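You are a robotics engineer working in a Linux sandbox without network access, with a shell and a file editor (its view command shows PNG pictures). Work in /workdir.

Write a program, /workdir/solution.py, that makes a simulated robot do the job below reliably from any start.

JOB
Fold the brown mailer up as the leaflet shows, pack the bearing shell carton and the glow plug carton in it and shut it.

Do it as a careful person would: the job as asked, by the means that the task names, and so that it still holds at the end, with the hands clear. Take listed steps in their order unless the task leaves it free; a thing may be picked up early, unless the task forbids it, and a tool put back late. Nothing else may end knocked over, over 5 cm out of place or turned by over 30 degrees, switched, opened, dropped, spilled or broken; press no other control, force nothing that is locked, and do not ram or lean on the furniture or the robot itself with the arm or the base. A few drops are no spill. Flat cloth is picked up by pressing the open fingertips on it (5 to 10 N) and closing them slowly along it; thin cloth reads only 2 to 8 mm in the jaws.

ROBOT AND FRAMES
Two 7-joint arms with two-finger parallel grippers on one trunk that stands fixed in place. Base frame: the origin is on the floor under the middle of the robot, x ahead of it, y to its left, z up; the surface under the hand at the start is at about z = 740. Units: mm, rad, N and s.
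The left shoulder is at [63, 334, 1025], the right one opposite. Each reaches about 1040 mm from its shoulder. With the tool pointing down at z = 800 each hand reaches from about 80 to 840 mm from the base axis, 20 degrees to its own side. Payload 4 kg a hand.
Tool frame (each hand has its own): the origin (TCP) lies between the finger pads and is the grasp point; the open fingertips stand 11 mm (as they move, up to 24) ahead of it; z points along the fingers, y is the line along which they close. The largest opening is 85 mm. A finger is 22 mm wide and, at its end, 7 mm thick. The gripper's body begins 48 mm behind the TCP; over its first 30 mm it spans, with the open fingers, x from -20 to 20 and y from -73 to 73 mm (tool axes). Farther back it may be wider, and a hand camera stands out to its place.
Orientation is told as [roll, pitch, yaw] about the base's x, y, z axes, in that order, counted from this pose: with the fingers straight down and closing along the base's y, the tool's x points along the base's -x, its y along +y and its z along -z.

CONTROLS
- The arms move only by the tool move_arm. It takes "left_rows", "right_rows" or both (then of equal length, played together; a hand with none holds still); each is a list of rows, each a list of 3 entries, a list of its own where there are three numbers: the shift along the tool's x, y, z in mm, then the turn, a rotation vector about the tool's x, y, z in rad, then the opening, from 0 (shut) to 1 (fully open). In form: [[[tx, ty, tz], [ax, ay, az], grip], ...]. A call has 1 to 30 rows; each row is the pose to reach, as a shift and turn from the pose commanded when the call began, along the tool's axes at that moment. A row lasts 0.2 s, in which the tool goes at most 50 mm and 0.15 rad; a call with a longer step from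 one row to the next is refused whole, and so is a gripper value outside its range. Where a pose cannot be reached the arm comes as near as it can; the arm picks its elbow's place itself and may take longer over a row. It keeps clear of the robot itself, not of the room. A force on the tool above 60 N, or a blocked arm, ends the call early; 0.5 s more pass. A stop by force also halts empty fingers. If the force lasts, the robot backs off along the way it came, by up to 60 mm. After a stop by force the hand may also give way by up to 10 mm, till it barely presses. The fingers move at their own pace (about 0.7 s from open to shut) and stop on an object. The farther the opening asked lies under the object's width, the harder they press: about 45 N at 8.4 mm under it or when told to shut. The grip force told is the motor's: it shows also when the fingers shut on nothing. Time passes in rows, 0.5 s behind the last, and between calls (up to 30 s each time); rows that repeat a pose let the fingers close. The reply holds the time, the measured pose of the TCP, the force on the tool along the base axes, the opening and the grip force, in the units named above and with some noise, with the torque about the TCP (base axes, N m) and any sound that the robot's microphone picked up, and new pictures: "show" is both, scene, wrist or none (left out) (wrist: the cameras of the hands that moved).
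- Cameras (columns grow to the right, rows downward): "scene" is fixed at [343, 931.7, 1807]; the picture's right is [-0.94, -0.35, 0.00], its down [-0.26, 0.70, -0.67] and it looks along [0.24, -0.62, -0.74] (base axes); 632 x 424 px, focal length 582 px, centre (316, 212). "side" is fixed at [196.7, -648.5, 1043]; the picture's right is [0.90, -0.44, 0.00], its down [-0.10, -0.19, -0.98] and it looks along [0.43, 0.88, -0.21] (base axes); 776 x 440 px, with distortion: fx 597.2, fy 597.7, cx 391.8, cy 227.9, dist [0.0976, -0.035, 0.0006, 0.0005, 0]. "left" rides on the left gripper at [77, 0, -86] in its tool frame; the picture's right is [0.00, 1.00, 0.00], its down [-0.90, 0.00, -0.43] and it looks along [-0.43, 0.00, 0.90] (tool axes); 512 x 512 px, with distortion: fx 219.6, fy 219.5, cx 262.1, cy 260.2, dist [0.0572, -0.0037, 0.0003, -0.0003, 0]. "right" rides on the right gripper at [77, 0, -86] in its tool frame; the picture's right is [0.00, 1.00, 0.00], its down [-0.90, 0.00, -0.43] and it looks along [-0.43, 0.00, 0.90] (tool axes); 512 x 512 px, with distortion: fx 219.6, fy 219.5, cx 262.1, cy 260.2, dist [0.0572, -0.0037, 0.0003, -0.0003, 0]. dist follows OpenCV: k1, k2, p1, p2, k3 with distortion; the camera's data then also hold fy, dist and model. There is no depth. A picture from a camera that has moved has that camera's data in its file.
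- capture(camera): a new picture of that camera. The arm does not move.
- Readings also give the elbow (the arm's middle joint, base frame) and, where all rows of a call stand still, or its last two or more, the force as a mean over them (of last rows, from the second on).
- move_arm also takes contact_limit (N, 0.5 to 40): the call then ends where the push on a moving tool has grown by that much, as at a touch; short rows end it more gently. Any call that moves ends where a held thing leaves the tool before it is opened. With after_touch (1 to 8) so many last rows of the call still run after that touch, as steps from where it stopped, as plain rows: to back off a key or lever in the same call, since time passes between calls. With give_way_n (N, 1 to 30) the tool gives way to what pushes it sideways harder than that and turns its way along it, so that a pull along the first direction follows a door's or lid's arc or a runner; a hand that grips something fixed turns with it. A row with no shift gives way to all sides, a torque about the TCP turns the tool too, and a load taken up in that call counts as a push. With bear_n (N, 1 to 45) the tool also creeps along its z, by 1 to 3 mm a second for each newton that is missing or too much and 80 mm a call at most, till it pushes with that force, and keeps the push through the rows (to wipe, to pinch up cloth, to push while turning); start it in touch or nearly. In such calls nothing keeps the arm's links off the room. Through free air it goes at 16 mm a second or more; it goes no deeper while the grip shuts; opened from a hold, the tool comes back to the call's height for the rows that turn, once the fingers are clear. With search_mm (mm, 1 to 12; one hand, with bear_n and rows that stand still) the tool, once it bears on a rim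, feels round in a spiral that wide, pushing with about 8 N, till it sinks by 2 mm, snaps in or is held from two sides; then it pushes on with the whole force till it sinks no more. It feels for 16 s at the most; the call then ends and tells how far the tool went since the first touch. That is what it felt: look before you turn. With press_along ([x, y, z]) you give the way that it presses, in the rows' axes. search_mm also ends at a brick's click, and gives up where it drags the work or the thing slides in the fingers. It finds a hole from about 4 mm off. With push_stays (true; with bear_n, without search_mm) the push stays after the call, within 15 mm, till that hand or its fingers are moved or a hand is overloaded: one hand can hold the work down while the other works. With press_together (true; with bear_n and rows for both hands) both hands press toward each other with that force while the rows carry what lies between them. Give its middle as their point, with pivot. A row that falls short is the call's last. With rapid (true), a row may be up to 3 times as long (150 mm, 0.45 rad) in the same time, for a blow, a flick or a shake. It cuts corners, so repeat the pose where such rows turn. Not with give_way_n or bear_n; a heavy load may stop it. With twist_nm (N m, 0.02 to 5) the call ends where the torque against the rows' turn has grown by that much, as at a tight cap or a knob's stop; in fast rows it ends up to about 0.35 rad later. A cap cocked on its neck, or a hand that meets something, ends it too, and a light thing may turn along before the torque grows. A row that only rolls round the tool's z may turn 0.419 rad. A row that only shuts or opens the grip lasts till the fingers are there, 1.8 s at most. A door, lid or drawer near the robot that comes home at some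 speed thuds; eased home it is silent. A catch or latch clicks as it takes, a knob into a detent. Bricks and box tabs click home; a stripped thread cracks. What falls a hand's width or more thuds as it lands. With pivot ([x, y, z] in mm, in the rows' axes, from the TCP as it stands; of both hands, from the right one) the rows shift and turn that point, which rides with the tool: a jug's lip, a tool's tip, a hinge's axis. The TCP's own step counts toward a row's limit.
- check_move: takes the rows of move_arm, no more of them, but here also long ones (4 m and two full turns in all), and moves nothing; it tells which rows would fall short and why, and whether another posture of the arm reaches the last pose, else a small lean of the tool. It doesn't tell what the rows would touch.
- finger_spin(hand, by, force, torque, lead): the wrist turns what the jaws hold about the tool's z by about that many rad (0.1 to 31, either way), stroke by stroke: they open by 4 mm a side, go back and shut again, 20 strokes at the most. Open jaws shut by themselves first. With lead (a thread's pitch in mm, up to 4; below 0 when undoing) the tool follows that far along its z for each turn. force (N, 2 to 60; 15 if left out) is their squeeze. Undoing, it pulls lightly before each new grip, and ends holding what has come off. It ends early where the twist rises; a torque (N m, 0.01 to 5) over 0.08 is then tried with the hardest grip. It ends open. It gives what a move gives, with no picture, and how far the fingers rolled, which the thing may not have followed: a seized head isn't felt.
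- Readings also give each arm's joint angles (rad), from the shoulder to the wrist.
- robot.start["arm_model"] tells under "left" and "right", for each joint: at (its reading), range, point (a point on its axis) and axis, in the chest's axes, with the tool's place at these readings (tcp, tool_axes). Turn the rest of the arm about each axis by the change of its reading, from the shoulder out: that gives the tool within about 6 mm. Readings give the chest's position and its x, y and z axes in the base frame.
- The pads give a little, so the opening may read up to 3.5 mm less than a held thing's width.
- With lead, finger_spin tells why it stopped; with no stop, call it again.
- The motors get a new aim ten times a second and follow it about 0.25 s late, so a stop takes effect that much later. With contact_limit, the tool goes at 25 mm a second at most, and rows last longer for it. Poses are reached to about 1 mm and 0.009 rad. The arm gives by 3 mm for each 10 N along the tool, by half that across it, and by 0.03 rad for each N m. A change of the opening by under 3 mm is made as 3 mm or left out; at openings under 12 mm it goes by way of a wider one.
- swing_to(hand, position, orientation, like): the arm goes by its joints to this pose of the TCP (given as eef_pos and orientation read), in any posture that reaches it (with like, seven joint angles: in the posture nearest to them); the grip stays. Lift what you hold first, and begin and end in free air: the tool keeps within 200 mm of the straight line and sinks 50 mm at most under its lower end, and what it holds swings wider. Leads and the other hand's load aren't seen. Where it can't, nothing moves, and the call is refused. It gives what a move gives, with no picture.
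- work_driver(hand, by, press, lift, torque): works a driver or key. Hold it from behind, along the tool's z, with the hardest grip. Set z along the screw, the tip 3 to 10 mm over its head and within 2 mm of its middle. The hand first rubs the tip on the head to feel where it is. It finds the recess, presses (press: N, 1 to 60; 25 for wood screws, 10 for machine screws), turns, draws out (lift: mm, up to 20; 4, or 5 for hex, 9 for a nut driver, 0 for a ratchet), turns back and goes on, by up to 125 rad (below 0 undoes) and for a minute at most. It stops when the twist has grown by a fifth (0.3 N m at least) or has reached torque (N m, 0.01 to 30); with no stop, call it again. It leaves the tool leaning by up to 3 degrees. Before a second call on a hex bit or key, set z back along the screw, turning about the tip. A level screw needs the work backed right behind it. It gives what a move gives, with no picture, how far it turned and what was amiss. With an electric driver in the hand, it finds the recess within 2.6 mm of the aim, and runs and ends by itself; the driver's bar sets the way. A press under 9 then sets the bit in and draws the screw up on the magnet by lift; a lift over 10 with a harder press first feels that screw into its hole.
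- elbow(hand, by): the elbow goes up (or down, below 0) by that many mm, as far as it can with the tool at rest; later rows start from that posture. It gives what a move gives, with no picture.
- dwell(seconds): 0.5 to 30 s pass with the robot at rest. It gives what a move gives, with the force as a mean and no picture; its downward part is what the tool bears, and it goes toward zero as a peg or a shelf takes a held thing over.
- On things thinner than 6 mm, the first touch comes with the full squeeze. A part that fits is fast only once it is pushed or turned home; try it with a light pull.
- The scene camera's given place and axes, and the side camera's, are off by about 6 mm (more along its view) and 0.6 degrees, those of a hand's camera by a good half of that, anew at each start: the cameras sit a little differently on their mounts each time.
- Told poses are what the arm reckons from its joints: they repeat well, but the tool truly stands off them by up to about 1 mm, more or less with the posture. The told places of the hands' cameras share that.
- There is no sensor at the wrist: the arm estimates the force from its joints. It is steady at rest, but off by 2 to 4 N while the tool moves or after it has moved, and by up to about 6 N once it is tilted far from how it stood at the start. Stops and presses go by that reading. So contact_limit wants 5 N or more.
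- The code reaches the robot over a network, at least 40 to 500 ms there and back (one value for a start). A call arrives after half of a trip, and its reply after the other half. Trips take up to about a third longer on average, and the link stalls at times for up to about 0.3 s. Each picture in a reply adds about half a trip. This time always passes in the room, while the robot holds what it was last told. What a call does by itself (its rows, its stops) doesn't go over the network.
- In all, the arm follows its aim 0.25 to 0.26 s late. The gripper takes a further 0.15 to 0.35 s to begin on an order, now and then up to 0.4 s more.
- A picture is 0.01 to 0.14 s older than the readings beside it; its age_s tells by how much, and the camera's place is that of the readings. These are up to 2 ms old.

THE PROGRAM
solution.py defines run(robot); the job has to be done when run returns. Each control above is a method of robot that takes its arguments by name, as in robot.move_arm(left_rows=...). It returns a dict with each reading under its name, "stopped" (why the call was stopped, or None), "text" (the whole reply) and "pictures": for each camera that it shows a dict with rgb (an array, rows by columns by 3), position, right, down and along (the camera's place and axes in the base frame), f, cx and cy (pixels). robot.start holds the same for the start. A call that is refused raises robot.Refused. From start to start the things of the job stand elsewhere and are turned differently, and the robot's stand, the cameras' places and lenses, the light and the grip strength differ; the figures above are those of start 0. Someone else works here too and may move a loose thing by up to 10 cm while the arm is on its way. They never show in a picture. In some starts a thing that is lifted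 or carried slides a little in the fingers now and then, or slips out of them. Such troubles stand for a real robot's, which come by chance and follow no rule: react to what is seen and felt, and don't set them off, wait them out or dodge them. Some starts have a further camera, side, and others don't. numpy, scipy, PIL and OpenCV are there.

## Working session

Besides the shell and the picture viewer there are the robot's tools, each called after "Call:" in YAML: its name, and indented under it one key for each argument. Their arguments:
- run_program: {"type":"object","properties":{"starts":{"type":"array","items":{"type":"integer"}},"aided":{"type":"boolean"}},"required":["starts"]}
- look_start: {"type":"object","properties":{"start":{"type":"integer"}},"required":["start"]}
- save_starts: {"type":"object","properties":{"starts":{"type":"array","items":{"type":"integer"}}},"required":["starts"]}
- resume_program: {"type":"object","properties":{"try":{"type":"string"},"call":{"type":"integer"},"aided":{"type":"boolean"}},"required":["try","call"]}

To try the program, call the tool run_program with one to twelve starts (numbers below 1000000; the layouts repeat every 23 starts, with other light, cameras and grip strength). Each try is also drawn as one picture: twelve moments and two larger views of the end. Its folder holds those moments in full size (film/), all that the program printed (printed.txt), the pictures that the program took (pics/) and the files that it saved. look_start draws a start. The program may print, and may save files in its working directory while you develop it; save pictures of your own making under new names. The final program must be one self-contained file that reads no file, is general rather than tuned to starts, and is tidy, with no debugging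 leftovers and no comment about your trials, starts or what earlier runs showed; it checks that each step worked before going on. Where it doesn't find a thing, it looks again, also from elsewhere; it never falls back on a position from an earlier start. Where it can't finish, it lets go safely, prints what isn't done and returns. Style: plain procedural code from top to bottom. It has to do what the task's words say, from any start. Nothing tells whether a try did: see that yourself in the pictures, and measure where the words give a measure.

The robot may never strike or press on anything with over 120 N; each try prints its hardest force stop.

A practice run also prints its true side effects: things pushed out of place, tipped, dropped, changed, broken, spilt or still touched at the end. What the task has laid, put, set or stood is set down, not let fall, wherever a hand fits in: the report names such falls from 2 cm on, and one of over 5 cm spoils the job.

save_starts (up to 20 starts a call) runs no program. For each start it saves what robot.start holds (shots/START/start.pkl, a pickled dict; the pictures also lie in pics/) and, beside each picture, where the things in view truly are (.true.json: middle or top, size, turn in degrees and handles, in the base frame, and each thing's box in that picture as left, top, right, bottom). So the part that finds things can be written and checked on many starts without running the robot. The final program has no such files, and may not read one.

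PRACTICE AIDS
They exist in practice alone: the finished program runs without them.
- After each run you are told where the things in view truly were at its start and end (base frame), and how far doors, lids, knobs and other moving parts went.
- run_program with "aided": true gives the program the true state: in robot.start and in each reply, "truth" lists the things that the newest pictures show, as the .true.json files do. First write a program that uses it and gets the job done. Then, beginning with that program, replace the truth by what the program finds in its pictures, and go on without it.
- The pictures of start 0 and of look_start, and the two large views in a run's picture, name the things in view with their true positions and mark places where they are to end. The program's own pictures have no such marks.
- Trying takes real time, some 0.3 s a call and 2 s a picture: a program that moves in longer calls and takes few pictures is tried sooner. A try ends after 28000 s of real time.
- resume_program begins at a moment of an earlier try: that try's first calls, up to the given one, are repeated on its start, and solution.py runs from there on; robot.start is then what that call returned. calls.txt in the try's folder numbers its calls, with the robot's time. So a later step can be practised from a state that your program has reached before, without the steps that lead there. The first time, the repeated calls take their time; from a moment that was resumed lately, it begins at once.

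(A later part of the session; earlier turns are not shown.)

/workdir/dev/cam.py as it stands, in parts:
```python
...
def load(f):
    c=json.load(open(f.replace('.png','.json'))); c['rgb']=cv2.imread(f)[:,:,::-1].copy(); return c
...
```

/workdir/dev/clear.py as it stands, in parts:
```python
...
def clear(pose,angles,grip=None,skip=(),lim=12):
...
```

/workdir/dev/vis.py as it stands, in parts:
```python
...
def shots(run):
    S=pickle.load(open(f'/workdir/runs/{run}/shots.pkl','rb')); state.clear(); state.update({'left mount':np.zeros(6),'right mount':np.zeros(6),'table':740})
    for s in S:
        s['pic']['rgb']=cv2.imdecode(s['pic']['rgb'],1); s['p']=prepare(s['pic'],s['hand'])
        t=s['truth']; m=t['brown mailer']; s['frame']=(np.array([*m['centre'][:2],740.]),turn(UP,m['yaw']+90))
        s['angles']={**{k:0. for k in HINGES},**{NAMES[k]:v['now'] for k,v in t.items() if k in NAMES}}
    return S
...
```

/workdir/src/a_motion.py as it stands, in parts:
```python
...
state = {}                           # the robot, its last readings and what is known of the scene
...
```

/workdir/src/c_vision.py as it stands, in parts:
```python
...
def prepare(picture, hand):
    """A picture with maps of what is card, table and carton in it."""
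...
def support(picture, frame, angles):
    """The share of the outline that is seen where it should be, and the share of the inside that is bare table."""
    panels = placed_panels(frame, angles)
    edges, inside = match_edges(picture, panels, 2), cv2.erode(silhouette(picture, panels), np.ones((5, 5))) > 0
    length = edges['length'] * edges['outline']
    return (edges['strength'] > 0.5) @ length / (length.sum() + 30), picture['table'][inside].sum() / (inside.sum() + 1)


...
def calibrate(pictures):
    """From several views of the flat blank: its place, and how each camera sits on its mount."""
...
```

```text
truly, parts that move: brown mailer right front ear turns from 90 (shut) to 0 (open) degrees: -0 at the start, -25 to 140.3 on the way, 89.6 at the end; brown mailer left inner wall turns from 90 (shut) to 0 (open) degrees: 0 at the start, 0 to 108.2 on the way, 86.8 at the end; brown mailer right inner wall turns from 90 (shut) to 0 (open) degrees: 0 at the start, 0 to 121.1 on the way, 90.2 at the end; brown mailer right wall top turns from 90 (shut) to 0 (open) degrees: 0 at the start, 0 to 91 on the way, 89.2 at the end; brown mailer left wall top turns from 90 (shut) to 0 (open) degrees: 0 at the start, 0 to 99.7 on the way, 92.6 at the end; brown mailer right outer wall turns from 90 (shut) to 0 (open) degrees: 0 at the start, 0 to 90.4 on the way, 89.6 at the end; brown mailer left outer wall turns from 90 (shut) to 0 (open) degrees: 0 at the start, -0.2 to 90.4 on the way, 89.6 at the end; brown mailer left front ear turns from 90 (shut) to 0 (open) degrees: -0 at the start, -25 to 142.8 on the way, 89.6 at the end
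!! set_aside bear 48
Trouble: the right hand was stopped on its way
The mailer is folded, packed and shut.

start 11: the program ran to its end; ended at 1288 s after 535 calls; force stops 0; side effects: none; picture: runs/057_start11/film.png
truly, at the start (base frame, mm): brown mailer middle [573.0, 189.0, 741.0], turned -75.0 degrees; bearing shell carton middle [569.0, -195.0, 750.0], turned 168.0 degrees; brown mailer inside top [577.0, 190.0, 743.0], turned -75.0 degrees; glow plug carton middle [525.0, 531.0, 751.0], turned -108.0 degrees; brown mailer right inner wall middle [627.0, -15.0, 741.0], turned to 0.0 degrees (shut 90.0, open 0.0); brown mailer right front ear middle [512.0, 40.0, 741.0], turned to -0.0 degrees (shut 90.0, open 0.0); brown mailer right wall top middle [617.0, 20.0, 741.0], turned to 0.0 degrees (shut 90.0, open 0.0); brown mailer right outer wall middle [608.0, 56.0, 741.0], turned to 0.0 degrees (shut 90.0, open 0.0); brown mailer left inner wall middle [519.0, 394.0, 741.0], turned to 0.0 degrees (shut 90.0, open 0.0); brown mailer left wall top middle [528.0, 358.0, 741.0], turned to 0.0 degrees (shut 90.0, open 0.0); brown mailer left outer wall middle [538.0, 322.0, 741.0], turned to 0.0 degrees (shut 90.0, open 0.0); brown mailer left front ear middle [447.0, 289.0, 741.0], turned to -0.0 degrees (shut 90.0, open 0.0); brown mailer left back ear middle [634.0, 338.0, 741.0], turned to 0.0 degrees (shut 90.0, open 0.0); brown mailer right back ear middle [699.0, 89.0, 741.0], turned to 0.0 degrees (shut 90.0, open 0.0); brown mailer front wall middle [478.0, 164.0, 741.0], turned to 0.0 degrees (shut 90.0, open 0.0); brown mailer back wall middle [668.0, 214.0, 741.0], turned to -0.0 degrees (shut 90.0, open 0.0)
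truly, at the end (base frame, mm): brown mailer middle [470.0, -25.0, 741.0], turned -104.0 degrees; bearing shell carton middle [470.0, -54.0, 753.0], turned 166.0 degrees; brown mailer inside top [474.0, -26.0, 743.0], turned -104.0 degrees; glow plug carton middle [490.0, 18.0, 754.0], turned 166.0 degrees; brown mailer right wall top middle [446.0, -122.0, 810.0], turned to 86.1 degrees (shut 90.0, open 0.0); brown mailer right lid wing middle [449.0, -113.0, 782.0], turned to 94.6 degrees (shut 90.0, open 0.0); brown mailer right outer wall middle [445.0, -126.0, 776.0], turned to 89.6 degrees (shut 90.0, open 0.0); brown mailer right inner wall middle [447.0, -119.0, 776.0], turned to 93.3 degrees (shut 90.0, open 0.0); brown mailer right front ear middle [411.0, -114.0, 775.0], turned to 89.6 degrees (shut 90.0, open 0.0); brown mailer right back ear middle [479.0, -131.0, 774.0], turned to 89.6 degrees (shut 90.0, open 0.0); brown mailer lid middle [471.0, -25.0, 807.0], turned to 91.1 degrees (shut 90.0, open 0.0); brown mailer left wall top middle [495.0, 72.0, 809.0], turned to 92.7 degrees (shut 90.0, open 0.0); brown mailer back wall middle [532.0, -41.0, 776.0], turned to 91.0 degrees (shut 90.0, open 0.0); brown mailer front wall middle [408.0, -9.0, 775.0], turned to 89.3 degrees (shut 90.0, open 0.0); brown mailer tuck flap middle [411.0, -10.0, 774.0], turned to 88.6 degrees (shut 90.0, open 0.0); brown mailer left front ear middle [461.0, 81.0, 775.0], turned to 89.6 degrees (shut 90.0, open 0.0)
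truly, parts that move: brown mailer right inner wall turns from 90 (shut) to 0 (open) degrees: 0 at the start, 0 to 120.8 on the way, 93.3 at the end; brown mailer right front ear turns from 90 (shut) to 0 (open) degrees: -0 at the start, -27.9 to 141.7 on the way, 89.6 at the end; brown mailer right wall top turns from 90 (shut) to 0 (open) degrees: 0 at the start, 0 to 87.8 on the way, 86.1 at the end; brown mailer right outer wall turns from 90 (shut) to 0 (open) degrees: 0 at the start, 0 to 90.4 on the way, 89.6 at the end; brown mailer left inner wall turns from 90 (shut) to 0 (open) degrees: 0 at the start, 0 to 107.8 on the way, 86.7 at the end; brown mailer left wall top turns from 90 (shut) to 0 (open) degrees: 0 at the start, 0 to 99.6 on the way, 92.7 at the end; brown mailer left outer wall turns from 90 (shut) to 0 (open) degrees: 0 at the start, 0 to 90.4 on the way, 89.6 at the end; brown mailer left front ear turns from 90 (shut) to 0 (open) degrees: -0 at the start, -27.9 to 140.4 on the way, 89.6 at the end
The mailer is folded, packed and shut.

start 15: the program ran to its end; ended at 1404 s after 555 calls; force stops 0; side effects: none; picture: runs/057_start15/film.png
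truly, at the start (base frame, mm): brown mailer middle [497.0, 112.0, 741.0], turned -84.0 degrees; bearing shell carton middle [493.0, -226.0, 750.0], turned 52.0 degrees; brown mailer inside top [501.0, 112.0, 743.0], turned -84.0 degrees; glow plug carton middle [629.0, 357.0, 751.0], turned -79.0 degrees; brown mailer right inner wall middle [518.0, -99.0, 741.0], turned to 0.0 degrees (shut 90.0, open 0.0); brown mailer right wall top middle [514.0, -62.0, 741.0], turned to 0.0 degrees (shut 90.0, open 0.0); brown mailer right front ear middle [413.0, -26.0, 741.0], turned to -0.0 degrees (shut 90.0, open 0.0); brown mailer right outer wall middle [511.0, -25.0, 741.0], turned to 0.0 degrees (shut 90.0, open 0.0); brown mailer left inner wall middle [475.0, 322.0, 741.0], turned to 0.0 degrees (shut 90.0, open 0.0); brown mailer left wall top middle [479.0, 286.0, 741.0], turned to 0.0 degrees (shut 90.0, open 0.0); brown mailer left outer wall middle [483.0, 248.0, 741.0], turned to 0.0 degrees (shut 90.0, open 0.0); brown mailer left back ear middle [580.0, 249.0, 741.0], turned to 0.0 degrees (shut 90.0, open 0.0); brown mailer right back ear middle [606.0, -7.0, 741.0], turned to 0.0 degrees (shut 90.0, open 0.0); brown mailer front wall middle [399.0, 102.0, 741.0], turned to 0.0 degrees (shut 90.0, open 0.0); brown mailer left front ear middle [387.0, 230.0, 741.0], turned to -0.0 degrees (shut 90.0, open 0.0); brown mailer left lid wing middle [679.0, 248.0, 741.0], turned to 0.0 degrees (shut 90.0, open 0.0)
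truly, at the end (base frame, mm): brown mailer middle [430.0, -26.0, 741.0], turned -104.0 degrees; bearing shell carton middle [429.0, -55.0, 753.0], turned -14.0 degrees; brown mailer inside top [434.0, -27.0, 743.0], turned -104.0 degrees; glow plug carton middle [449.0, 17.0, 754.0], turned -14.0 degrees; brown mailer right wall top middle [406.0, -123.0, 810.0], turned to 87.2 degrees (shut 90.0, open 0.0); brown mailer right lid wing middle [409.0, -113.0, 782.0], turned to 94.9 degrees (shut 90.0, open 0.0); brown mailer right outer wall middle [405.0, -126.0, 776.0], turned to 89.6 degrees (shut 90.0, open 0.0); brown mailer right inner wall middle [407.0, -119.0, 776.0], turned to 92.2 degrees (shut 90.0, open 0.0); brown mailer right back ear middle [439.0, -131.0, 774.0], turned to 89.6 degrees (shut 90.0, open 0.0); brown mailer lid middle [430.0, -26.0, 807.0], turned to 91.1 degrees (shut 90.0, open 0.0); brown mailer right front ear middle [371.0, -114.0, 775.0], turned to 89.6 degrees (shut 90.0, open 0.0); brown mailer left wall top middle [454.0, 72.0, 809.0], turned to 92.9 degrees (shut 90.0, open 0.0); brown mailer back wall middle [491.0, -41.0, 776.0], turned to 91.0 degrees (shut 90.0, open 0.0); brown mailer left lid wing middle [452.0, 62.0, 782.0], turned to 94.6 degrees (shut 90.0, open 0.0); brown mailer left front ear middle [419.0, 80.0, 775.0], turned to 89.6 degrees (shut 90.0, open 0.0); brown mailer left outer wall middle [455.0, 75.0, 776.0], turned to 89.6 degrees (shut 90.0, open 0.0)
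truly, parts that move: brown mailer right inner wall turns from 90 (shut) to 0 (open) degrees: 0 at the start, -0.1 to 118.6 on the way, 92.2 at the end; brown mailer right wall top turns from 90 (shut) to 0 (open) degrees: 0 at the start, -0.2 to 88.8 on the way, 87.2 at the end; brown mailer right front ear turns from 90 (shut) to 0 (open) degrees: -0 at the start, -27.9 to 141.3 on the way, 89.6 at the end; brown mailer right outer wall turns from 90 (shut) to 0 (open) degrees: 0 at the start, -0.5 to 90.4 on the way, 89.6 at the end; brown mailer left inner wall turns from 90 (shut) to 0 (open) degrees: 0 at the start, 0 to 107.5 on the way, 86.5 at the end; brown mailer left wall top turns from 90 (shut) to 0 (open) degrees: 0 at the start, 0 to 99.6 on the way, 92.9 at the end; brown mailer left outer wall turns from 90 (shut) to 0 (open) degrees: 0 at the start, 0 to 90.4 on the way, 89.6 at the end; brown mailer left back ear turns from 90 (shut) to 0 (open) degrees: 0 at the start, -28.5 to 145.6 on the way, 89.6 at the end
!! survey 37
Trouble: the blank cannot be made out
The mailer is folded, packed and shut.

start 16: the program ran to its end; ended at 1365 s after 518 calls; force stops 0; side effects: none; picture: runs/057_start16/film.png
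truly, at the start (base frame, mm): brown mailer middle [460.0, 72.0, 741.0], turned -83.0 degrees; bearing shell carton middle [412.0, -279.0, 750.0], turned -42.0 degrees; brown mailer inside top [464.0, 73.0, 743.0], turned -83.0 degrees; glow plug carton middle [649.0, 287.0, 751.0], turned 33.0 degrees; brown mailer right inner wall middle [484.0, -138.0, 741.0], turned to 0.0 degrees (shut 90.0, open 0.0); brown mailer right wall top middle [480.0, -101.0, 741.0], turned to 0.0 degrees (shut 90.0, open 0.0); brown mailer right outer wall middle [476.0, -64.0, 741.0], turned to 0.0 degrees (shut 90.0, open 0.0); brown mailer left wall top middle [440.0, 246.0, 741.0], turned to 0.0 degrees (shut 90.0, open 0.0); brown mailer left inner wall middle [436.0, 283.0, 741.0], turned to 0.0 degrees (shut 90.0, open 0.0); brown mailer left outer wall middle [444.0, 209.0, 741.0], turned to 0.0 degrees (shut 90.0, open 0.0); brown mailer right back ear middle [571.0, -45.0, 741.0], turned to 0.0 degrees (shut 90.0, open 0.0); brown mailer left back ear middle [541.0, 211.0, 741.0], turned to 0.0 degrees (shut 90.0, open 0.0); brown mailer right front ear middle [379.0, -67.0, 741.0], turned to -0.0 degrees (shut 90.0, open 0.0); brown mailer left front ear middle [349.0, 189.0, 741.0], turned to -0.0 degrees (shut 90.0, open 0.0); brown mailer left lid wing middle [641.0, 211.0, 741.0], turned to 0.0 degrees (shut 90.0, open 0.0); brown mailer right lid wing middle [667.0, -22.0, 741.0], turned to 0.0 degrees (shut 90.0, open 0.0)
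truly, at the end (base frame, mm): brown mailer middle [419.0, -26.0, 741.0], turned -105.0 degrees; bearing shell carton middle [417.0, -55.0, 753.0], turned -15.0 degrees; brown mailer inside top [423.0, -27.0, 743.0], turned -105.0 degrees; glow plug carton middle [438.0, 16.0, 754.0], turned -14.0 degrees; brown mailer right wall top middle [394.0, -123.0, 810.0], turned to 85.1 degrees (shut 90.0, open 0.0); brown mailer right lid wing middle [397.0, -114.0, 782.0], turned to 94.9 degrees (shut 90.0, open 0.0); brown mailer right back ear middle [428.0, -132.0, 774.0], turned to 89.6 degrees (shut 90.0, open 0.0); brown mailer right outer wall middle [393.0, -127.0, 776.0], turned to 89.6 degrees (shut 90.0, open 0.0); brown mailer right inner wall middle [395.0, -120.0, 777.0], turned to 94.3 degrees (shut 90.0, open 0.0); brown mailer lid middle [420.0, -27.0, 807.0], turned to 91.1 degrees (shut 90.0, open 0.0); brown mailer left wall top middle [444.0, 71.0, 809.0], turned to 92.6 degrees (shut 90.0, open 0.0); brown mailer right front ear middle [360.0, -114.0, 775.0], turned to 89.6 degrees (shut 90.0, open 0.0); brown mailer back wall middle [481.0, -42.0, 776.0], turned to 91.0 degrees (shut 90.0, open 0.0); brown mailer left lid wing middle [443.0, 62.0, 782.0], turned to 90.4 degrees (shut 90.0, open 0.0); brown mailer left front ear middle [410.0, 79.0, 775.0], turned to 89.6 degrees (shut 90.0, open 0.0); brown mailer left outer wall middle [445.0, 74.0, 776.0], turned to 89.6 degrees (shut 90.0, open 0.0)
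truly, parts that move: brown mailer right inner wall turns from 90 (shut) to 0 (open) degrees: 0 at the start, 0 to 120.7 on the way, 94.3 at the end; brown mailer right wall top turns from 90 (shut) to 0 (open) degrees: 0 at the start, 0 to 86.8 on the way, 85.1 at the end; brown mailer right outer wall turns from 90 (shut) to 0 (open) degrees: 0 at the start, -0.1 to 90.4 on the way, 89.6 at the end; brown mailer left wall top turns from 90 (shut) to 0 (open) degrees: 0 at the start, 0 to 99.6 on the way, 92.6 at the end; brown mailer left inner wall turns from 90 (shut) to 0 (open) degrees: 0 at the start, 0 to 108.4 on the way, 86.8 at the end; brown mailer left outer wall turns from 90 (shut) to 0 (open) degrees: 0 at the start, 0 to 90.4 on the way, 89.6 at the end; brown mailer right back ear turns from 90 (shut) to 0 (open) degrees: 0 at the start, -12.3 to 145.8 on the way, 89.6 at the end; brown mailer left back ear turns from 90 (shut) to 0 (open) degrees: 0 at the start, -28 to 147.2 on the way, 89.6 at the end
The mailer is folded, packed and shut.

start 17: the program ran to its end; ended at 1311 s after 546 calls; force stops 1, the hardest at 60 N; side effects: none; picture: runs/057_start17/film.png
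truly, at the start (base frame, mm): brown mailer middle [567.0, 77.0, 741.0], turned -84.0 degrees; bearing shell carton middle [594.0, -267.0, 750.0], turned -85.0 degrees; brown mailer inside top [571.0, 77.0, 743.0], turned -84.0 degrees; glow plug carton middle [606.0, 370.0, 751.0], turned -15.0 degrees; brown mailer right inner wall middle [591.0, -133.0, 741.0], turned to 0.0 degrees (shut 90.0, open 0.0); brown mailer right wall top middle [587.0, -97.0, 741.0], turned to 0.0 degrees (shut 90.0, open 0.0); brown mailer right front ear middle [486.0, -62.0, 741.0], turned to -0.0 degrees (shut 90.0, open 0.0); brown mailer right outer wall middle [583.0, -60.0, 741.0], turned to 0.0 degrees (shut 90.0, open 0.0); brown mailer right back ear middle [678.0, -40.0, 741.0], turned to 0.0 degrees (shut 90.0, open 0.0); brown mailer left front ear middle [457.0, 194.0, 741.0], turned to -0.0 degrees (shut 90.0, open 0.0); brown mailer left wall top middle [548.0, 251.0, 741.0], turned to 0.0 degrees (shut 90.0, open 0.0); brown mailer left inner wall middle [544.0, 287.0, 741.0], turned to 0.0 degrees (shut 90.0, open 0.0); brown mailer left outer wall middle [552.0, 214.0, 741.0], turned to 0.0 degrees (shut 90.0, open 0.0); brown mailer front wall middle [470.0, 66.0, 741.0], turned to 0.0 degrees (shut 90.0, open 0.0); brown mailer left back ear middle [649.0, 216.0, 741.0], turned to 0.0 degrees (shut 90.0, open 0.0); brown mailer back wall middle [665.0, 88.0, 741.0], turned to -0.0 degrees (shut 90.0, open 0.0)
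truly, at the end (base frame, mm): brown mailer middle [430.0, -24.0, 741.0], turned -103.0 degrees; bearing shell carton middle [426.0, -53.0, 753.0], turned -13.0 degrees; brown mailer inside top [434.0, -25.0, 743.0], turned -103.0 degrees; glow plug carton middle [445.0, 20.0, 754.0], turned -13.0 degrees; brown mailer right wall top middle [407.0, -122.0, 810.0], turned to 83.0 degrees (shut 90.0, open 0.0); brown mailer right lid wing middle [410.0, -112.0, 782.0], turned to 94.9 degrees (shut 90.0, open 0.0); brown mailer right outer wall middle [406.0, -125.0, 776.0], turned to 89.6 degrees (shut 90.0, open 0.0); brown mailer right inner wall middle [408.0, -118.0, 777.0], turned to 96.3 degrees (shut 90.0, open 0.0); brown mailer right back ear middle [441.0, -130.0, 774.0], turned to 89.6 degrees (shut 90.0, open 0.0); brown mailer lid middle [431.0, -24.0, 807.0], turned to 91.0 degrees (shut 90.0, open 0.0); brown mailer right front ear middle [373.0, -113.0, 775.0], turned to 89.6 degrees (shut 90.0, open 0.0); brown mailer left wall top middle [453.0, 73.0, 809.0], turned to 92.7 degrees (shut 90.0, open 0.0); brown mailer back wall middle [492.0, -39.0, 776.0], turned to 91.1 degrees (shut 90.0, open 0.0); brown mailer left lid wing middle [452.0, 65.0, 782.0], turned to 91.3 degrees (shut 90.0, open 0.0); brown mailer left front ear middle [419.0, 82.0, 775.0], turned to 89.6 degrees (shut 90.0, open 0.0); brown mailer left outer wall middle [454.0, 77.0, 776.0], turned to 89.6 degrees (shut 90.0, open 0.0)
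truly, parts that move: brown mailer right inner wall turns from 90 (shut) to 0 (open) degrees: 0 at the start, 0 to 122 on the way, 96.3 at the end; brown mailer right wall top turns from 90 (shut) to 0 (open) degrees: 0 at the start, 0 to 84.8 on the way, 83 at the end; brown mailer right front ear turns from 90 (shut) to 0 (open) degrees: -0 at the start, -26.8 to 142.3 on the way, 89.6 at the end; brown mailer right outer wall turns from 90 (shut) to 0 (open) degrees: 0 at the start, 0 to 90.4 on the way, 89.6 at the end; brown mailer right back ear turns from 90 (shut) to 0 (open) degrees: 0 at the start, -9.2 to 144 on the way, 89.6 at the end; brown mailer left front ear turns from 90 (shut) to 0 (open) degrees: -0 at the start, -26.8 to 142.4 on the way, 89.6 at the end; brown mailer left wall top turns from 90 (shut) to 0 (open) degrees: 0 at the start, 0 to 99.7 on the way, 92.7 at the end; brown mailer left inner wall turns from 90 (shut) to 0 (open) degrees: 0 at the start, 0 to 108.5 on the way, 86.7 at the end
!! pack glow 373
Trouble: the left hand was stopped on its way
The mailer is folded, packed and shut.

start 19: the program ran to its end; ended at 1303 s after 519 calls; force stops 0; side effects: none; picture: runs/057_start19/film.png
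truly, at the start (base frame, mm): brown mailer middle [523.0, 75.0, 741.0], turned -119.0 degrees; bearing shell carton middle [470.0, -321.0, 750.0], turned -22.0 degrees; brown mailer inside top [527.0, 74.0, 743.0], turned -119.0 degrees; glow plug carton middle [514.0, 409.0, 751.0], turned -140.0 degrees; brown mailer right back ear middle [546.0, -84.0, 741.0], turned to 0.0 degrees (shut 90.0, open 0.0); brown mailer right inner wall middle [421.0, -110.0, 741.0], turned to 0.0 degrees (shut 90.0, open 0.0); brown mailer right wall top middle [439.0, -78.0, 741.0], turned to 0.0 degrees (shut 90.0, open 0.0); brown mailer right lid wing middle [638.0, -122.0, 741.0], turned to 0.0 degrees (shut 90.0, open 0.0); brown mailer right outer wall middle [457.0, -45.0, 741.0], turned to 0.0 degrees (shut 90.0, open 0.0); brown mailer left front ear middle [501.0, 235.0, 741.0], turned to -0.0 degrees (shut 90.0, open 0.0); brown mailer left outer wall middle [589.0, 196.0, 741.0], turned to 0.0 degrees (shut 90.0, open 0.0); brown mailer left wall top middle [607.0, 229.0, 741.0], turned to 0.0 degrees (shut 90.0, open 0.0); brown mailer front wall middle [438.0, 123.0, 741.0], turned to 0.0 degrees (shut 90.0, open 0.0); brown mailer back wall middle [609.0, 28.0, 741.0], turned to -0.0 degrees (shut 90.0, open 0.0); brown mailer left inner wall middle [625.0, 261.0, 741.0], turned to 0.0 degrees (shut 90.0, open 0.0); brown mailer right front ear middle [376.0, 9.0, 741.0], turned to -0.0 degrees (shut 90.0, open 0.0)
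truly, at the end (base frame, mm): brown mailer middle [430.0, -25.0, 741.0], turned -104.0 degrees; bearing shell carton middle [428.0, -54.0, 753.0], turned -14.0 degrees; brown mailer inside top [434.0, -26.0, 743.0], turned -104.0 degrees; glow plug carton middle [447.0, 17.0, 754.0], turned 166.0 degrees; brown mailer right wall top middle [406.0, -123.0, 810.0], turned to 85.5 degrees (shut 90.0, open 0.0); brown mailer right lid wing middle [408.0, -113.0, 782.0], turned to 93.2 degrees (shut 90.0, open 0.0); brown mailer right outer wall middle [405.0, -126.0, 776.0], turned to 89.6 degrees (shut 90.0, open 0.0); brown mailer right inner wall middle [407.0, -119.0, 777.0], turned to 93.9 degrees (shut 90.0, open 0.0); brown mailer right back ear middle [439.0, -131.0, 774.0], turned to 89.6 degrees (shut 90.0, open 0.0); brown mailer lid middle [430.0, -25.0, 807.0], turned to 91.1 degrees (shut 90.0, open 0.0); brown mailer right front ear middle [371.0, -114.0, 775.0], turned to 89.6 degrees (shut 90.0, open 0.0); brown mailer left wall top middle [455.0, 72.0, 809.0], turned to 92.7 degrees (shut 90.0, open 0.0); brown mailer back wall middle [492.0, -41.0, 776.0], turned to 91.0 degrees (shut 90.0, open 0.0); brown mailer left lid wing middle [453.0, 62.0, 782.0], turned to 94.2 degrees (shut 90.0, open 0.0); brown mailer left front ear middle [420.0, 80.0, 775.0], turned to 89.6 degrees (shut 90.0, open 0.0); brown mailer left outer wall middle [455.0, 75.0, 776.0], turned to 89.6 degrees (shut 90.0, open 0.0)
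truly, parts that move: brown mailer right back ear turns from 90 (shut) to 0 (open) degrees: 0 at the start, -11.7 to 147.1 on the way, 89.6 at the end; brown mailer right inner wall turns from 90 (shut) to 0 (open) degrees: 0 at the start, 0 to 121.7 on the way, 93.9 at the end; brown mailer right wall top turns from 90 (shut) to 0 (open) degrees: 0 at the start, 0 to 87.2 on the way, 85.5 at the end; brown mailer right lid wing turns from 90 (shut) to 0 (open) degrees: 0 at the start, 0 to 159.2 on the way, 93.2 at the end; brown mailer right outer wall turns from 90 (shut) to 0 (open) degrees: 0 at the start, -3.5 to 90.4 on the way, 89.6 at the end; brown mailer left front ear turns from 90 (shut) to 0 (open) degrees: -0 at the start, -27.9 to 142.2 on the way, 89.6 at the end; brown mailer left outer wall turns from 90 (shut) to 0 (open) degrees: 0 at the start, 0 to 90.4 on the way, 89.6 at the end; brown mailer left wall top turns from 90 (shut) to 0 (open) degrees: 0 at the start, 0 to 99.7 on the way, 92.7 at the end
The mailer is folded, packed and shut.

start 21: the program ran to its end; ended at 1170 s after 499 calls; force stops 0; side effects: none; picture: runs/057_start21/film.png
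truly, at the start (base frame, mm): brown mailer middle [570.0, 5.0, 741.0], turned -65.0 degrees; bearing shell carton middle [600.0, -304.0, 750.0], turned 155.0 degrees; brown mailer inside top [574.0, 6.0, 743.0], turned -65.0 degrees; glow plug carton middle [588.0, 439.0, 751.0], turned -52.0 degrees; brown mailer left inner wall middle [481.0, 196.0, 741.0], turned to 0.0 degrees (shut 90.0, open 0.0); brown mailer left wall top middle [497.0, 163.0, 741.0], turned to 0.0 degrees (shut 90.0, open 0.0); brown mailer left outer wall middle [512.0, 129.0, 741.0], turned to 0.0 degrees (shut 90.0, open 0.0); brown mailer left back ear middle [604.0, 162.0, 741.0], turned to 0.0 degrees (shut 90.0, open 0.0); brown mailer right front ear middle [537.0, -153.0, 741.0], turned to -0.0 degrees (shut 90.0, open 0.0); brown mailer left front ear middle [428.0, 80.0, 741.0], turned to -0.0 degrees (shut 90.0, open 0.0); brown mailer right wall top middle [644.0, -154.0, 741.0], turned to 0.0 degrees (shut 90.0, open 0.0); brown mailer right outer wall middle [628.0, -120.0, 741.0], turned to 0.0 degrees (shut 90.0, open 0.0); brown mailer right inner wall middle [660.0, -187.0, 741.0], turned to 0.0 degrees (shut 90.0, open 0.0); brown mailer left lid wing middle [698.0, 193.0, 741.0], turned to 0.0 degrees (shut 90.0, open 0.0); brown mailer front wall middle [482.0, -37.0, 741.0], turned to 0.0 degrees (shut 90.0, open 0.0); brown mailer back wall middle [659.0, 46.0, 741.0], turned to -0.0 degrees (shut 90.0, open 0.0)
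truly, at the end (base frame, mm): brown mailer middle [471.0, -26.0, 741.0], turned -104.0 degrees; bearing shell carton middle [472.0, -53.0, 753.0], turned 166.0 degrees; brown mailer inside top [475.0, -27.0, 743.0], turned -104.0 degrees; glow plug carton middle [488.0, 18.0, 754.0], turned -14.0 degrees; brown mailer right wall top middle [447.0, -123.0, 810.0], turned to 88.8 degrees (shut 90.0, open 0.0); brown mailer right lid wing middle [450.0, -114.0, 782.0], turned to 92.8 degrees (shut 90.0, open 0.0); brown mailer right outer wall middle [446.0, -126.0, 776.0], turned to 89.6 degrees (shut 90.0, open 0.0); brown mailer right inner wall middle [448.0, -119.0, 776.0], turned to 90.6 degrees (shut 90.0, open 0.0); brown mailer right front ear middle [413.0, -114.0, 775.0], turned to 89.6 degrees (shut 90.0, open 0.0); brown mailer right back ear middle [481.0, -131.0, 774.0], turned to 89.6 degrees (shut 90.0, open 0.0); brown mailer lid middle [471.0, -26.0, 807.0], turned to 91.1 degrees (shut 90.0, open 0.0); brown mailer left wall top middle [495.0, 72.0, 809.0], turned to 92.7 degrees (shut 90.0, open 0.0); brown mailer front wall middle [409.0, -10.0, 775.0], turned to 89.4 degrees (shut 90.0, open 0.0); brown mailer back wall middle [533.0, -41.0, 776.0], turned to 91.0 degrees (shut 90.0, open 0.0); brown mailer tuck flap middle [412.0, -11.0, 774.0], turned to 88.5 degrees (shut 90.0, open 0.0); brown mailer left front ear middle [461.0, 80.0, 775.0], turned to 89.6 degrees (shut 90.0, open 0.0)
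truly, parts that move: brown mailer left inner wall turns from 90 (shut) to 0 (open) degrees: 0 at the start, 0 to 107.6 on the way, 86.7 at the end; brown mailer left wall top turns from 90 (shut) to 0 (open) degrees: 0 at the start, 0 to 99.5 on the way, 92.7 at the end; brown mailer left outer wall turns from 90 (shut) to 0 (open) degrees: 0 at the start, 0 to 90.4 on the way, 89.6 at the end; brown mailer left back ear turns from 90 (shut) to 0 (open) degrees: 0 at the start, -27.8 to 146.5 on the way, 89.6 at the end; brown mailer right front ear turns from 90 (shut) to 0 (open) degrees: -0 at the start, -26 to 142.5 on the way, 89.6 at the end; brown mailer left front ear turns from 90 (shut) to 0 (open) degrees: -0 at the start, -26 to 142 on the way, 89.6 at the end; brown mailer right wall top turns from 90 (shut) to 0 (open) degrees: 0 at the start, 0 to 90.4 on the way, 88.8 at the end; brown mailer right outer wall turns from 90 (shut) to 0 (open) degrees: 0 at the start, -0.6 to 90.4 on the way, 89.6 at the end
The mailer is folded, packed and shut.

start 22: the program ran to its end; ended at 1249 s after 519 calls; force stops 0; side effects: none; picture: runs/057_start22/film.png
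truly, at the start (base frame, mm): brown mailer middle [533.0, 76.0, 741.0], turned -67.0 degrees; bearing shell carton middle [492.0, -254.0, 750.0], turned 110.0 degrees; brown mailer inside top [536.0, 78.0, 743.0], turned -67.0 degrees; glow plug carton middle [567.0, 427.0, 751.0], turned 12.0 degrees; brown mailer right front ear middle [495.0, -80.0, 741.0], turned to -0.0 degrees (shut 90.0, open 0.0); brown mailer left inner wall middle [448.0, 271.0, 741.0], turned to 0.0 degrees (shut 90.0, open 0.0); brown mailer left wall top middle [463.0, 237.0, 741.0], turned to 0.0 degrees (shut 90.0, open 0.0); brown mailer left outer wall middle [478.0, 203.0, 741.0], turned to 0.0 degrees (shut 90.0, open 0.0); brown mailer left back ear middle [570.0, 233.0, 741.0], turned to 0.0 degrees (shut 90.0, open 0.0); brown mailer front wall middle [443.0, 37.0, 741.0], turned to 0.0 degrees (shut 90.0, open 0.0); brown mailer right outer wall middle [587.0, -50.0, 741.0], turned to 0.0 degrees (shut 90.0, open 0.0); brown mailer right wall top middle [602.0, -84.0, 741.0], turned to 0.0 degrees (shut 90.0, open 0.0); brown mailer left front ear middle [393.0, 156.0, 741.0], turned to -0.0 degrees (shut 90.0, open 0.0); brown mailer right inner wall middle [617.0, -118.0, 741.0], turned to 0.0 degrees (shut 90.0, open 0.0); brown mailer left lid wing middle [665.0, 262.0, 741.0], turned to 0.0 degrees (shut 90.0, open 0.0); brown mailer back wall middle [623.0, 116.0, 741.0], turned to -0.0 degrees (shut 90.0, open 0.0)
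truly, at the end (base frame, mm): brown mailer middle [418.0, -26.0, 741.0], turned -104.0 degrees; bearing shell carton middle [418.0, -55.0, 753.0], turned 165.0 degrees; brown mailer inside top [422.0, -27.0, 743.0], turned -104.0 degrees; glow plug carton middle [437.0, 17.0, 754.0], turned -15.0 degrees; brown mailer right wall top middle [394.0, -123.0, 810.0], turned to 86.5 degrees (shut 90.0, open 0.0); brown mailer right lid wing middle [396.0, -114.0, 782.0], turned to 93.9 degrees (shut 90.0, open 0.0); brown mailer right back ear middle [427.0, -132.0, 774.0], turned to 89.6 degrees (shut 90.0, open 0.0); brown mailer right outer wall middle [393.0, -127.0, 776.0], turned to 89.6 degrees (shut 90.0, open 0.0); brown mailer right inner wall middle [395.0, -120.0, 776.0], turned to 92.9 degrees (shut 90.0, open 0.0); brown mailer lid middle [419.0, -26.0, 807.0], turned to 91.0 degrees (shut 90.0, open 0.0); brown mailer left wall top middle [443.0, 71.0, 809.0], turned to 92.9 degrees (shut 90.0, open 0.0); brown mailer right front ear middle [359.0, -115.0, 775.0], turned to 89.6 degrees (shut 90.0, open 0.0); brown mailer back wall middle [480.0, -42.0, 776.0], turned to 91.0 degrees (shut 90.0, open 0.0); brown mailer left lid wing middle [441.0, 61.0, 782.0], turned to 93.6 degrees (shut 90.0, open 0.0); brown mailer left front ear middle [409.0, 80.0, 775.0], turned to 89.6 degrees (shut 90.0, open 0.0); brown mailer left outer wall middle [444.0, 74.0, 776.0], turned to 89.6 degrees (shut 90.0, open 0.0)
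truly, parts that move: brown mailer right front ear turns from 90 (shut) to 0 (open) degrees: -0 at the start, -26.3 to 142.8 on the way, 89.6 at the end; brown mailer left inner wall turns from 90 (shut) to 0 (open) degrees: 0 at the start, 0 to 107.7 on the way, 86.5 at the end; brown mailer left wall top turns from 90 (shut) to 0 (open) degrees: 0 at the start, 0 to 99.4 on the way, 92.9 at the end; brown mailer left outer wall turns from 90 (shut) to 0 (open) degrees: 0 at the start, 0 to 90.4 on the way, 89.6 at the end; brown mailer left back ear turns from 90 (shut) to 0 (open) degrees: 0 at the start, -26.1 to 146.1 on the way, 89.6 at the end; brown mailer front wall turns from 90 (shut) to 0 (open) degrees: 0 at the start, 0 to 146 on the way, 89.3 at the end; brown mailer right outer wall turns from 90 (shut) to 0 (open) degrees: 0 at the start, 0 to 90.4 on the way, 89.6 at the end; brown mailer right wall top turns from 90 (shut) to 0 (open) degrees: 0 at the start, 0 to 88.3 on the way, 86.5 at the end
The mailer is folded, packed and shut.
```

```bash
cd /workdir; cp -r src dev/old/src_057; ./rv 057 2>&1 | cut -c1-170
```

```text
== 057_start10 The mailer is folded, packed and shut. | 18 steps, 544 1290.2 s
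TROUBLE set_aside bear Trouble('the right hand was stopped on its way') 
  repeated {'set_aside bear': 2}
== 057_start11 The mailer is folded, packed and shut. | 17 steps, 535 1287.5 s
  repeated {'fold_front_wall': 2}
== 057_start15 The mailer is folded, packed and shut. | 18 steps, 555 1403.7 s
TROUBLE survey Trouble('the blank cannot be made out') 
NOTE rating 232 left 0.02
NOTE rating 424 left 0.03
  repeated {'survey': 2}
== 057_start16 The mailer is folded, packed and shut. | 17 steps, 518 1364.2 s
NOTE rating 194 left -0.01
NOTE rating 386 left -0.0
   FIT 28 picture_from err [1.3, -5.2, 0.4] sup [0.88, 0.0] moved 1 iL95/86
== 057_start17 The mailer is folded, packed and shut. | 18 steps, 546 1311.2 s
NOTE rating 195 left 0.02
NOTE 370 stopped in row 1 (left hand): the force on the tool passed its limit at 60 N (the readings are from after the stop); the 
TROUBLE pack glow Trouble('the left hand was stopped on its way') 
NOTE rating 415 left 0.03
  repeated {'pack glow': 2}
== 057_start19 The mailer is folded, packed and shut. | 17 steps, 519 1302.9 s
NOTE rating 195 left 0.02
NOTE rating 387 left 0.03
== 057_start21 The mailer is folded, packed and shut. | 16 steps, 499 1169.8 s
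== 057_start22 The mailer is folded, packed and shut. | 17 steps, 519 1248.4 s
NOTE rating 195 left -0.01
NOTE rating 387 left -0.0
== 057_start8 The mailer is folded, packed and shut. | 17 steps, 517 1294.4 s
NOTE rating 193 left 0.02
NOTE rating 385 left 0.03
== 057_start9 The mailer is folded, packed and shut. | 16 steps, 499 1138.8 s
NOTE rating 176 left 0.02
NOTE rating 368 left 0.03
```

```bash
cd /workdir; grep -E "^BEGIN pack" runs/057_start17/log.txt; ./lg 057_start17 360 382 q | cut -c1-260; ./lg 057_start10 44 50 | cut -c1-200
```

```text
BEGIN pack bear 320
BEGIN pack glow 361
BEGIN pack glow 388

#360 right: 8 r tip [-22.8, -303.4, 363.1] F [0.2, 2.3, -1.0] gap 62.5 q [-0.87, 0.72, -1.92, 1.52, -2.44, -1.83, -0.95]
#362 swing_to hand: left,  rating 0.2819749539241705 l tip [-30.7, 296.9, 371.1] F [1.3, -0.1, -0.2] gap 85.1 q [-0.94, 0.57, -1.76, 1.52, -2.58, -1.72, -0.49]
#363 left: 6 l tip [48.6, 485.9, 288.2] F [1.1, 0.5, 1.7] gap 52.4 q [-1.08, 0.86, -1.64, 1.4, -2.26, -1.73, -0.13]
#364 left: 6 l tip [48.5, 487.5, 78.6] F [-1.1, 0.1, -0.1] gap 52.4 q [-1.08, 1.14, -1.43, 1.77, -1.98, -1.36, -0.33]
#365 dwell seconds: 0.5 l tip [48.5, 487.3, 78.5] F [-1.1, -0.0, -0.1] gap 52.4 q [-1.08, 1.14, -1.43, 1.77, -1.98, -1.36, -0.33] r tip [-22.7, -302.6, 363.2] F [1.1, 2.3, -0.8] gap 62.5 q [-0.86, 0.72, -1.92, 1.52, -2.44, -1.83, -0.95]
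#367 left: 2 l tip [47.9, 486.2, 38.5] F [1.8, 0.5, -0.3] gap 52.4 q [-1.06, 1.19, -1.37, 1.8, -1.91, -1.31, -0.39]
#368 left: 4, contact_limit: 8 l tip [48.1, 485.9, 8.4] F [-1.5, 0.6, -0.3] gap 52.4 q [-1.05, 1.23, -1.32, 1.82, -1.85, -1.25, -0.41]
#369 left: 5 l tip [48.6, 487.0, 5.4] F [-0.7, 0.5, -0.8] gap 23.5 q [-1.06, 1.23, -1.32, 1.82, -1.85, -1.25, -0.41]
#370 left: 1 stopped in row 1 (left hand): the force on the tool passed its limit at 60 N (the readings are from after the stop); the commanded pose i NOTE 370 stopped in row 1 (left hand): the force on the tool passed its limit at 60 N (the readings are from 
#371 left: 1 l tip [48.9, 485.1, 20.3] F [-4.0, -1.4, 31.7] gap 21.6 q [-1.06, 1.22, -1.34, 1.8, -1.89, -1.28, -0.38]
#372 left: 3, contact_limit: 6 stopped in row 2 (left hand):  l tip [50.2, 485.1, 21.9] F [-0.9, 1.0, 5.8] gap 20.0 q [-1.05, 1.2, -1.33, 1.81, -1.89, -1.27, -0.39]
#373 left: 5 l tip [50.4, 486.3, 23.2] F [-0.4, -0.1, -1.0] gap 33.7 q [-1.06, 1.2, -1.33, 1.8, -1.9, -1.27, -0.38] TROUBLE pack glow Trouble('the left hand was stopped on its way') Traceback (most recent call last): File "solution.py", line 1520, in staged tr
#375 left: 5 l tip [50.4, 486.3, 23.2] F [-0.4, -0.2, -1.0] gap 33.7 q [-1.06, 1.2, -1.33, 1.8, -1.9, -1.27, -0.38]
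#376 left: 3 l tip [48.5, 485.3, 90.8] F [0.6, 0.4, -0.9] gap 33.7 q [-1.08, 1.1, -1.43, 1.75, -2.02, -1.36, -0.32]
#377 left: 6 l tip [49.0, 485.3, 219.7] F [1.3, -0.9, -1.1] gap 33.7 q [-1.09, 0.92, -1.57, 1.55, -2.22, -1.59, -0.2]
#378 left: 7 l tip [-32.2, 297.9, 358.1] F [2.3, -0.4, -0.4] gap 33.7 q [-0.95, 0.57, -1.77, 1.53, -2.57, -1.72, -0.5]
#379 swing_to hand: right,  rating 0.5 r tip [1.6, -116.3, 422.7] F [1.4, 0.7, -0.4] gap 62.5 q [-0.68, 0.96, -2.19, 1.53, -2.36, -1.49, 0.32]
#380 right: 3 r tip [-17.1, -148.0, 342.7] F [-0.0, 2.7, -0.9] gap 85.1 q [-0.8, 1.1, -2.17, 1.82, -2.3, -1.34, 0.29]
#381 dwell seconds: 0.5 l tip [-32.3, 297.8, 358.3] F [1.9, -0.6, -0.8] gap 33.7 q [-0.95, 0.57, -1.77, 1.53, -2.57, -1.72, -0.5] r tip [-17.2, -147.8, 343.1] F [-0.2, 2.9, -1.2] gap 85.1 q [-0.8, 1.09, -2.17, 1.82, -2.3, -1.34, 0.29]

#44 right: 2 r tip [-173.6, -324.9, 42.1] F [0.4, -0.5, -1.2] gap 80.1
#45 right: 3, contact_limit: 8 stopped in row 3 (right hand):  r tip [-173.3, -324.9, 19.7] F [0.6, 0.4, 1.2] gap 80.1
#46 right: 5 stopped in row 5 (right hand): the held thing left the tool; the commanded pose is now the measured one r tip [-172.4, -324.5, 17.0] F [1.2, -0.7, 5.7] gap 51.1
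#47 right: 1 stopped in row 1 (right hand): the held thing left the tool; the commanded pose is now the measured one r tip [-174.3, -324.1, 19.0] F [1.4, -0.6, 1.8] gap 49.3
#48 right: 5 r tip [-174.1, -324.2, 19.6] F [-0.3, 0.4, -1.3] gap 61.9 TROUBLE set_aside bear Trouble('the right hand was stopped on its way') Traceback (most recent call last): File "solution.py", li
#50 right: 5 r tip [-174.1, -324.1, 19.7] F [-0.4, 0.4, -1.2] gap 61.9
```

```bash
cd /workdir; grep -E "^(STEP|FIT|BEGIN)" runs/057_start11/log.txt | sed -n 5,16p | cut -c1-140; N=$(grep -m1 "^BEGIN fold_front" runs/057_start11/log.txt | awk '{print $NF}'); ./lg 057_start11 $((N+10)) $((N+26)) | cut -c1-170;  grep -E "^(STEP|FIT|BEGIN)" runs/057_start15/log.txt | head -5 | cut -c1-140; python - <<'P'
import pickle
S=pickle.load(open('/workdir/runs/057_start15/shots.pkl','rb'))
for s in S[:13]:
    m=s['truth'].get('brown mailer'); print(s['call'],s['hand'],s['kind'],m and (m['centre'],m['yaw'],m['fresh']))
P
```

```text
BEGIN fold_front_wall 57
FIT 8 check_place err [-2.2, 0.4, -0.2] sup [0.63, 0.0] moved 4 
FIT 9 picture_from err [1.4, 0.7, 0.2] sup [0.95, 0.0] moved 10 
STEP fold_front_wall #92  |564 189 14
BEGIN fold_front_wall 92
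FIT 10 check_place err [-1.8, -0.2, 0.4] sup [0.59, 0.0] moved 5 
FIT 11 picture_from err [1.7, 1.5, -0.3] sup [0.86, 0.0] moved 10 feL0/-13
STEP fold_front_wall #126 fr=86 feL=-13 feR=-13 |555 189 14
BEGIN fold_back_wall 126
FIT 12 check_place err [-2.6, -1.4, 0.3] sup [0.81, 0.0] moved 6 feR0/-13 feL0/-13
FIT 13 picture_from err [2.1, -0.6, 0.6] sup [0.83, 0.0] moved 5 feR0/-13 feL0/-13
FIT 14 picture_from err [2.9, -0.7, -0.1] sup [0.77, 0.0] moved 2 feR0/-13 feL0/-12

#67 right: 12 r tip [-151.6, -24.4, 158.6] F [0.1, -1.5, 0.1] gap 0.0
#68 dwell seconds: 0.5 l tip [24.9, -9.9, 3.2] F [6.9, -0.9, 40.0] gap 86.1 r tip [-151.0, -24.8, 158.7] F [0.2, -1.5, -0.9] gap 0.0
#70 right: 4 r tip [-152.3, -25.3, 10.0] F [0.4, -0.8, 0.2] gap 0.0
#71 right: 4, contact_limit: 6 stopped in row 4 (right hand):  r tip [-150.8, -23.9, 0.0] F [2.1, 0.9, 0.2] gap 0.0
#72 right: 6, contact_limit: 7 stopped in row 5 (right hand):  r tip [-144.7, -24.9, 0.0] F [0.8, -0.1, -1.6] gap 0.0
#73 right: 4, bear_n: np.float64(17.90315121179477),  r tip [-144.6, -24.4, 0.2] F [-16.3, -4.7, 4.1] gap 0.0
#74 right: 7, bear_n: np.float64(17.90315121179477),  r tip [-144.1, -24.5, 7.0] F [-18.8, -7.4, -0.6] gap 0.0
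#75 right: 3, bear_n: np.float64(17.90315121179477),  r tip [-141.7, -24.4, 19.9] F [-20.7, -5.0, 0.6] gap 0.0
#76 right: 3, bear_n: np.float64(17.90315121179477),  r tip [-118.1, -24.8, 31.7] F [-0.6, -2.0, -0.4] gap 0.0
#77 right: 3, bear_n: np.float64(17.90315121179477),  r tip [-98.4, -25.2, 30.1] F [-1.4, -0.1, -2.1] gap 0.0
#78 right: 3, bear_n: np.float64(17.90315121179477),  r tip [-78.3, -24.8, 24.8] F [1.0, 0.4, -1.3] gap 0.0
#79 right: 18 r tip [-39.0, -25.1, 25.9] F [0.9, -0.6, -1.0] gap 0.0
#80 dwell seconds: 6 l tip [24.7, -9.8, 3.2] F [7.0, -0.7, 38.5] gap 86.1 r tip [-38.9, -25.2, 26.2] F [0.6, -0.7, -1.1] gap 0.0
#81 right: 9 r tip [-110.8, -25.0, 50.3] F [2.9, -0.7, 0.6] gap 0.0
#82 right: 6 r tip [-111.4, -24.9, 200.1] F [2.3, 1.0, -0.7] gap 0.0
#83 right: 10 r tip [-294.2, -332.0, 371.0] F [0.5, 0.5, -1.4] gap 0.0
BEGIN survey 0
BEGIN survey 38
STEP survey #76  |497 112 6
BEGIN set_aside bear 76
STEP set_aside bear #95  |497 112 6
4 left picture_from ([497.0, 112.0, 741.0], -84.0, True)
9 right picture_from ([497.0, 112.0, 741.0], -84.0, True)
21 left picture_from ([497.0, 112.0, 741.0], -84.0, True)
26 left picture_from ([497.0, 112.0, 741.0], -84.0, True)
31 right picture_from ([497.0, 112.0, 741.0], -84.0, True)
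36 right picture_from ([497.0, 112.0, 741.0], -84.0, True)
42 left picture_from ([497.0, 112.0, 741.0], -84.0, True)
47 right picture_from ([497.0, 112.0, 741.0], -84.0, True)
59 left picture_from ([497.0, 112.0, 741.0], -84.0, True)
64 left picture_from ([497.0, 112.0, 741.0], -84.0, True)
69 right picture_from ([497.0, 112.0, 741.0], -84.0, True)
74 right picture_from ([497.0, 112.0, 741.0], -84.0, True)
81 right pick_up ([497.0, 112.0, 741.0], -84.0, True)
```

```bash
cd /workdir; cat dev/pics.py | head -40; cat > dev/v13.py <<'E'
import glob,pickle,sys
exec(''.join(open(f).read() for f in sorted(glob.glob('/workdir/src/[a-y]_*.py'))))
def one(d):
    S=pickle.load(open(d+'/shots.pkl','rb')); out=[]
    S=[s for s in S if s['stage']=='survey']
    for k in range(0,len(S)-5,6):
        state.clear(); state.update(S[k+2]['believed'])
        P=[prepare({**s['pic'],'rgb':cv2.imdecode(s['pic']['rgb'],1)},s['hand']) for s in S[k:k+6]]
        calibrate(P); out.append(d[-11:]+' '+' '.join('%.2f/%.3f'%support(p,state['mailer'],state['angles']) for p in P))
    return '\n'.join(out)
import multiprocessing as mp
with mp.Pool(2) as p: print('\n'.join(p.map(one,sorted(sum((glob.glob('/workdir/runs/%s_*'%r) for r in sys.argv[1:]),[])))))
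E
python dev/v13.py 048 057
```

```text
import sys,glob,cv2,numpy as np
# pics.py run/name ... : montage of saved pictures (prefix match)
ims=[]
for a in sys.argv[1:]:
    r,n=a.split('/'); f=sorted(glob.glob(f'/workdir/runs/{r}/pics/{n}*.png'))[0]; im=cv2.imread(f)
    im=im[:424] if im.shape[0]>440 else im; im=cv2.copyMakeBorder(im[:424,:632],0,0,0,max(0,632-im.shape[1]),0); cv2.putText(im,a,(4,16),0,.55,(255,255,255),1); ims.append(im)
while len(ims)%2: ims.append(ims[0]*0)
cv2.imwrite('/workdir/pics/a.png',np.vstack([np.hstack(ims[i:i+2]) for i in range(0,len(ims),2)]))
/048_start1 0.95/0.000 0.86/0.000 0.97/0.000 0.97/0.000 0.96/0.000 0.97/0.000
048_start14 0.94/0.000 0.87/0.000 0.97/0.000 0.97/0.000 0.96/0.000 0.97/0.000
048_start18 0.95/0.000 0.87/0.000 0.96/0.000 0.97/0.000 0.96/0.000 0.97/0.000
/048_start2 0.92/0.000 0.89/0.000 0.96/0.000 0.96/0.000 0.97/0.000 0.97/0.000
/048_start4 0.96/0.000 0.81/0.000 0.98/0.000 0.97/0.000 0.96/0.000 0.97/0.000
/048_start5 0.96/0.000 0.85/0.000 0.97/0.000 0.97/0.000 0.97/0.000 0.97/0.000
/048_start6 0.90/0.000 0.91/0.000 0.96/0.000 0.97/0.000 0.96/0.000 0.97/0.000
/048_start7 0.95/0.000 0.88/0.000 0.96/0.000 0.97/0.000 0.97/0.000 0.97/0.000
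057_start10 0.91/0.000 0.86/0.000 0.97/0.000 0.97/0.000 0.96/0.000 0.97/0.000
057_start11 0.97/0.000 0.82/0.000 0.97/0.000 0.97/0.000 0.96/0.000 0.97/0.000
057_start15 0.97/0.000 0.86/0.000 0.90/0.000 0.43/0.000 0.94/0.000 0.97/0.000
057_start15 0.96/0.000 0.86/0.000 0.92/0.000 0.93/0.000 0.94/0.000 0.96/0.000
057_start16 0.95/0.000 0.86/0.000 0.96/0.000 0.97/0.000 0.96/0.000 0.96/0.000
057_start17 0.94/0.000 0.86/0.000 0.97/0.000 0.97/0.000 0.97/0.000 0.97/0.000
057_start19 0.90/0.000 0.91/0.000 0.96/0.000 0.96/0.000 0.96/0.000 0.97/0.000
057_start21 0.91/0.000 0.87/0.000 0.97/0.000 0.97/0.000 0.95/0.000 0.97/0.000
057_start22 0.96/0.000 0.86/0.000 0.97/0.000 0.97/0.000 0.96/0.000 0.96/0.000
/057_start8 0.94/0.000 0.85/0.000 0.97/0.000 0.97/0.000 0.96/0.000 0.97/0.000
/057_start9 0.93/0.000 0.91/0.000 0.96/0.000 0.97/0.000 0.97/0.000 0.97/0.000
```

```bash
cd /workdir; cat > dev/v14.py <<'E'
import glob,pickle,sys
exec(''.join(open(f).read() for f in sorted(glob.glob('/workdir/src/[a-y]_*.py'))))
S=pickle.load(open('runs/057_start15/shots.pkl','rb'))
state.update(S[2]['believed'])
P=[prepare({**s['pic'],'rgb':cv2.imdecode(s['pic']['rgb'],1)},s['hand']) for s in (S[3],S[9],S[2])]
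print(state['left gains'],state['right gains'],[p.get('age_s') for p in P])
top=np.hstack([p['rgb'][...,::-1] for p in P]); bot=np.hstack([np.uint8(np.dstack([p['table']*0,p['table'],p['card']])*255) for p in P])
cv2.imwrite('/tmp/v.png',cv2.resize(np.vstack([top[:400],bot[:400]]),None,fx=.8,fy=.8))
E
python dev/v14.py
```

```text
[0.98142   1.        1.0312841] [1.0134926 1.        1.0031055] [0.015, 0.034, 0.037]
```

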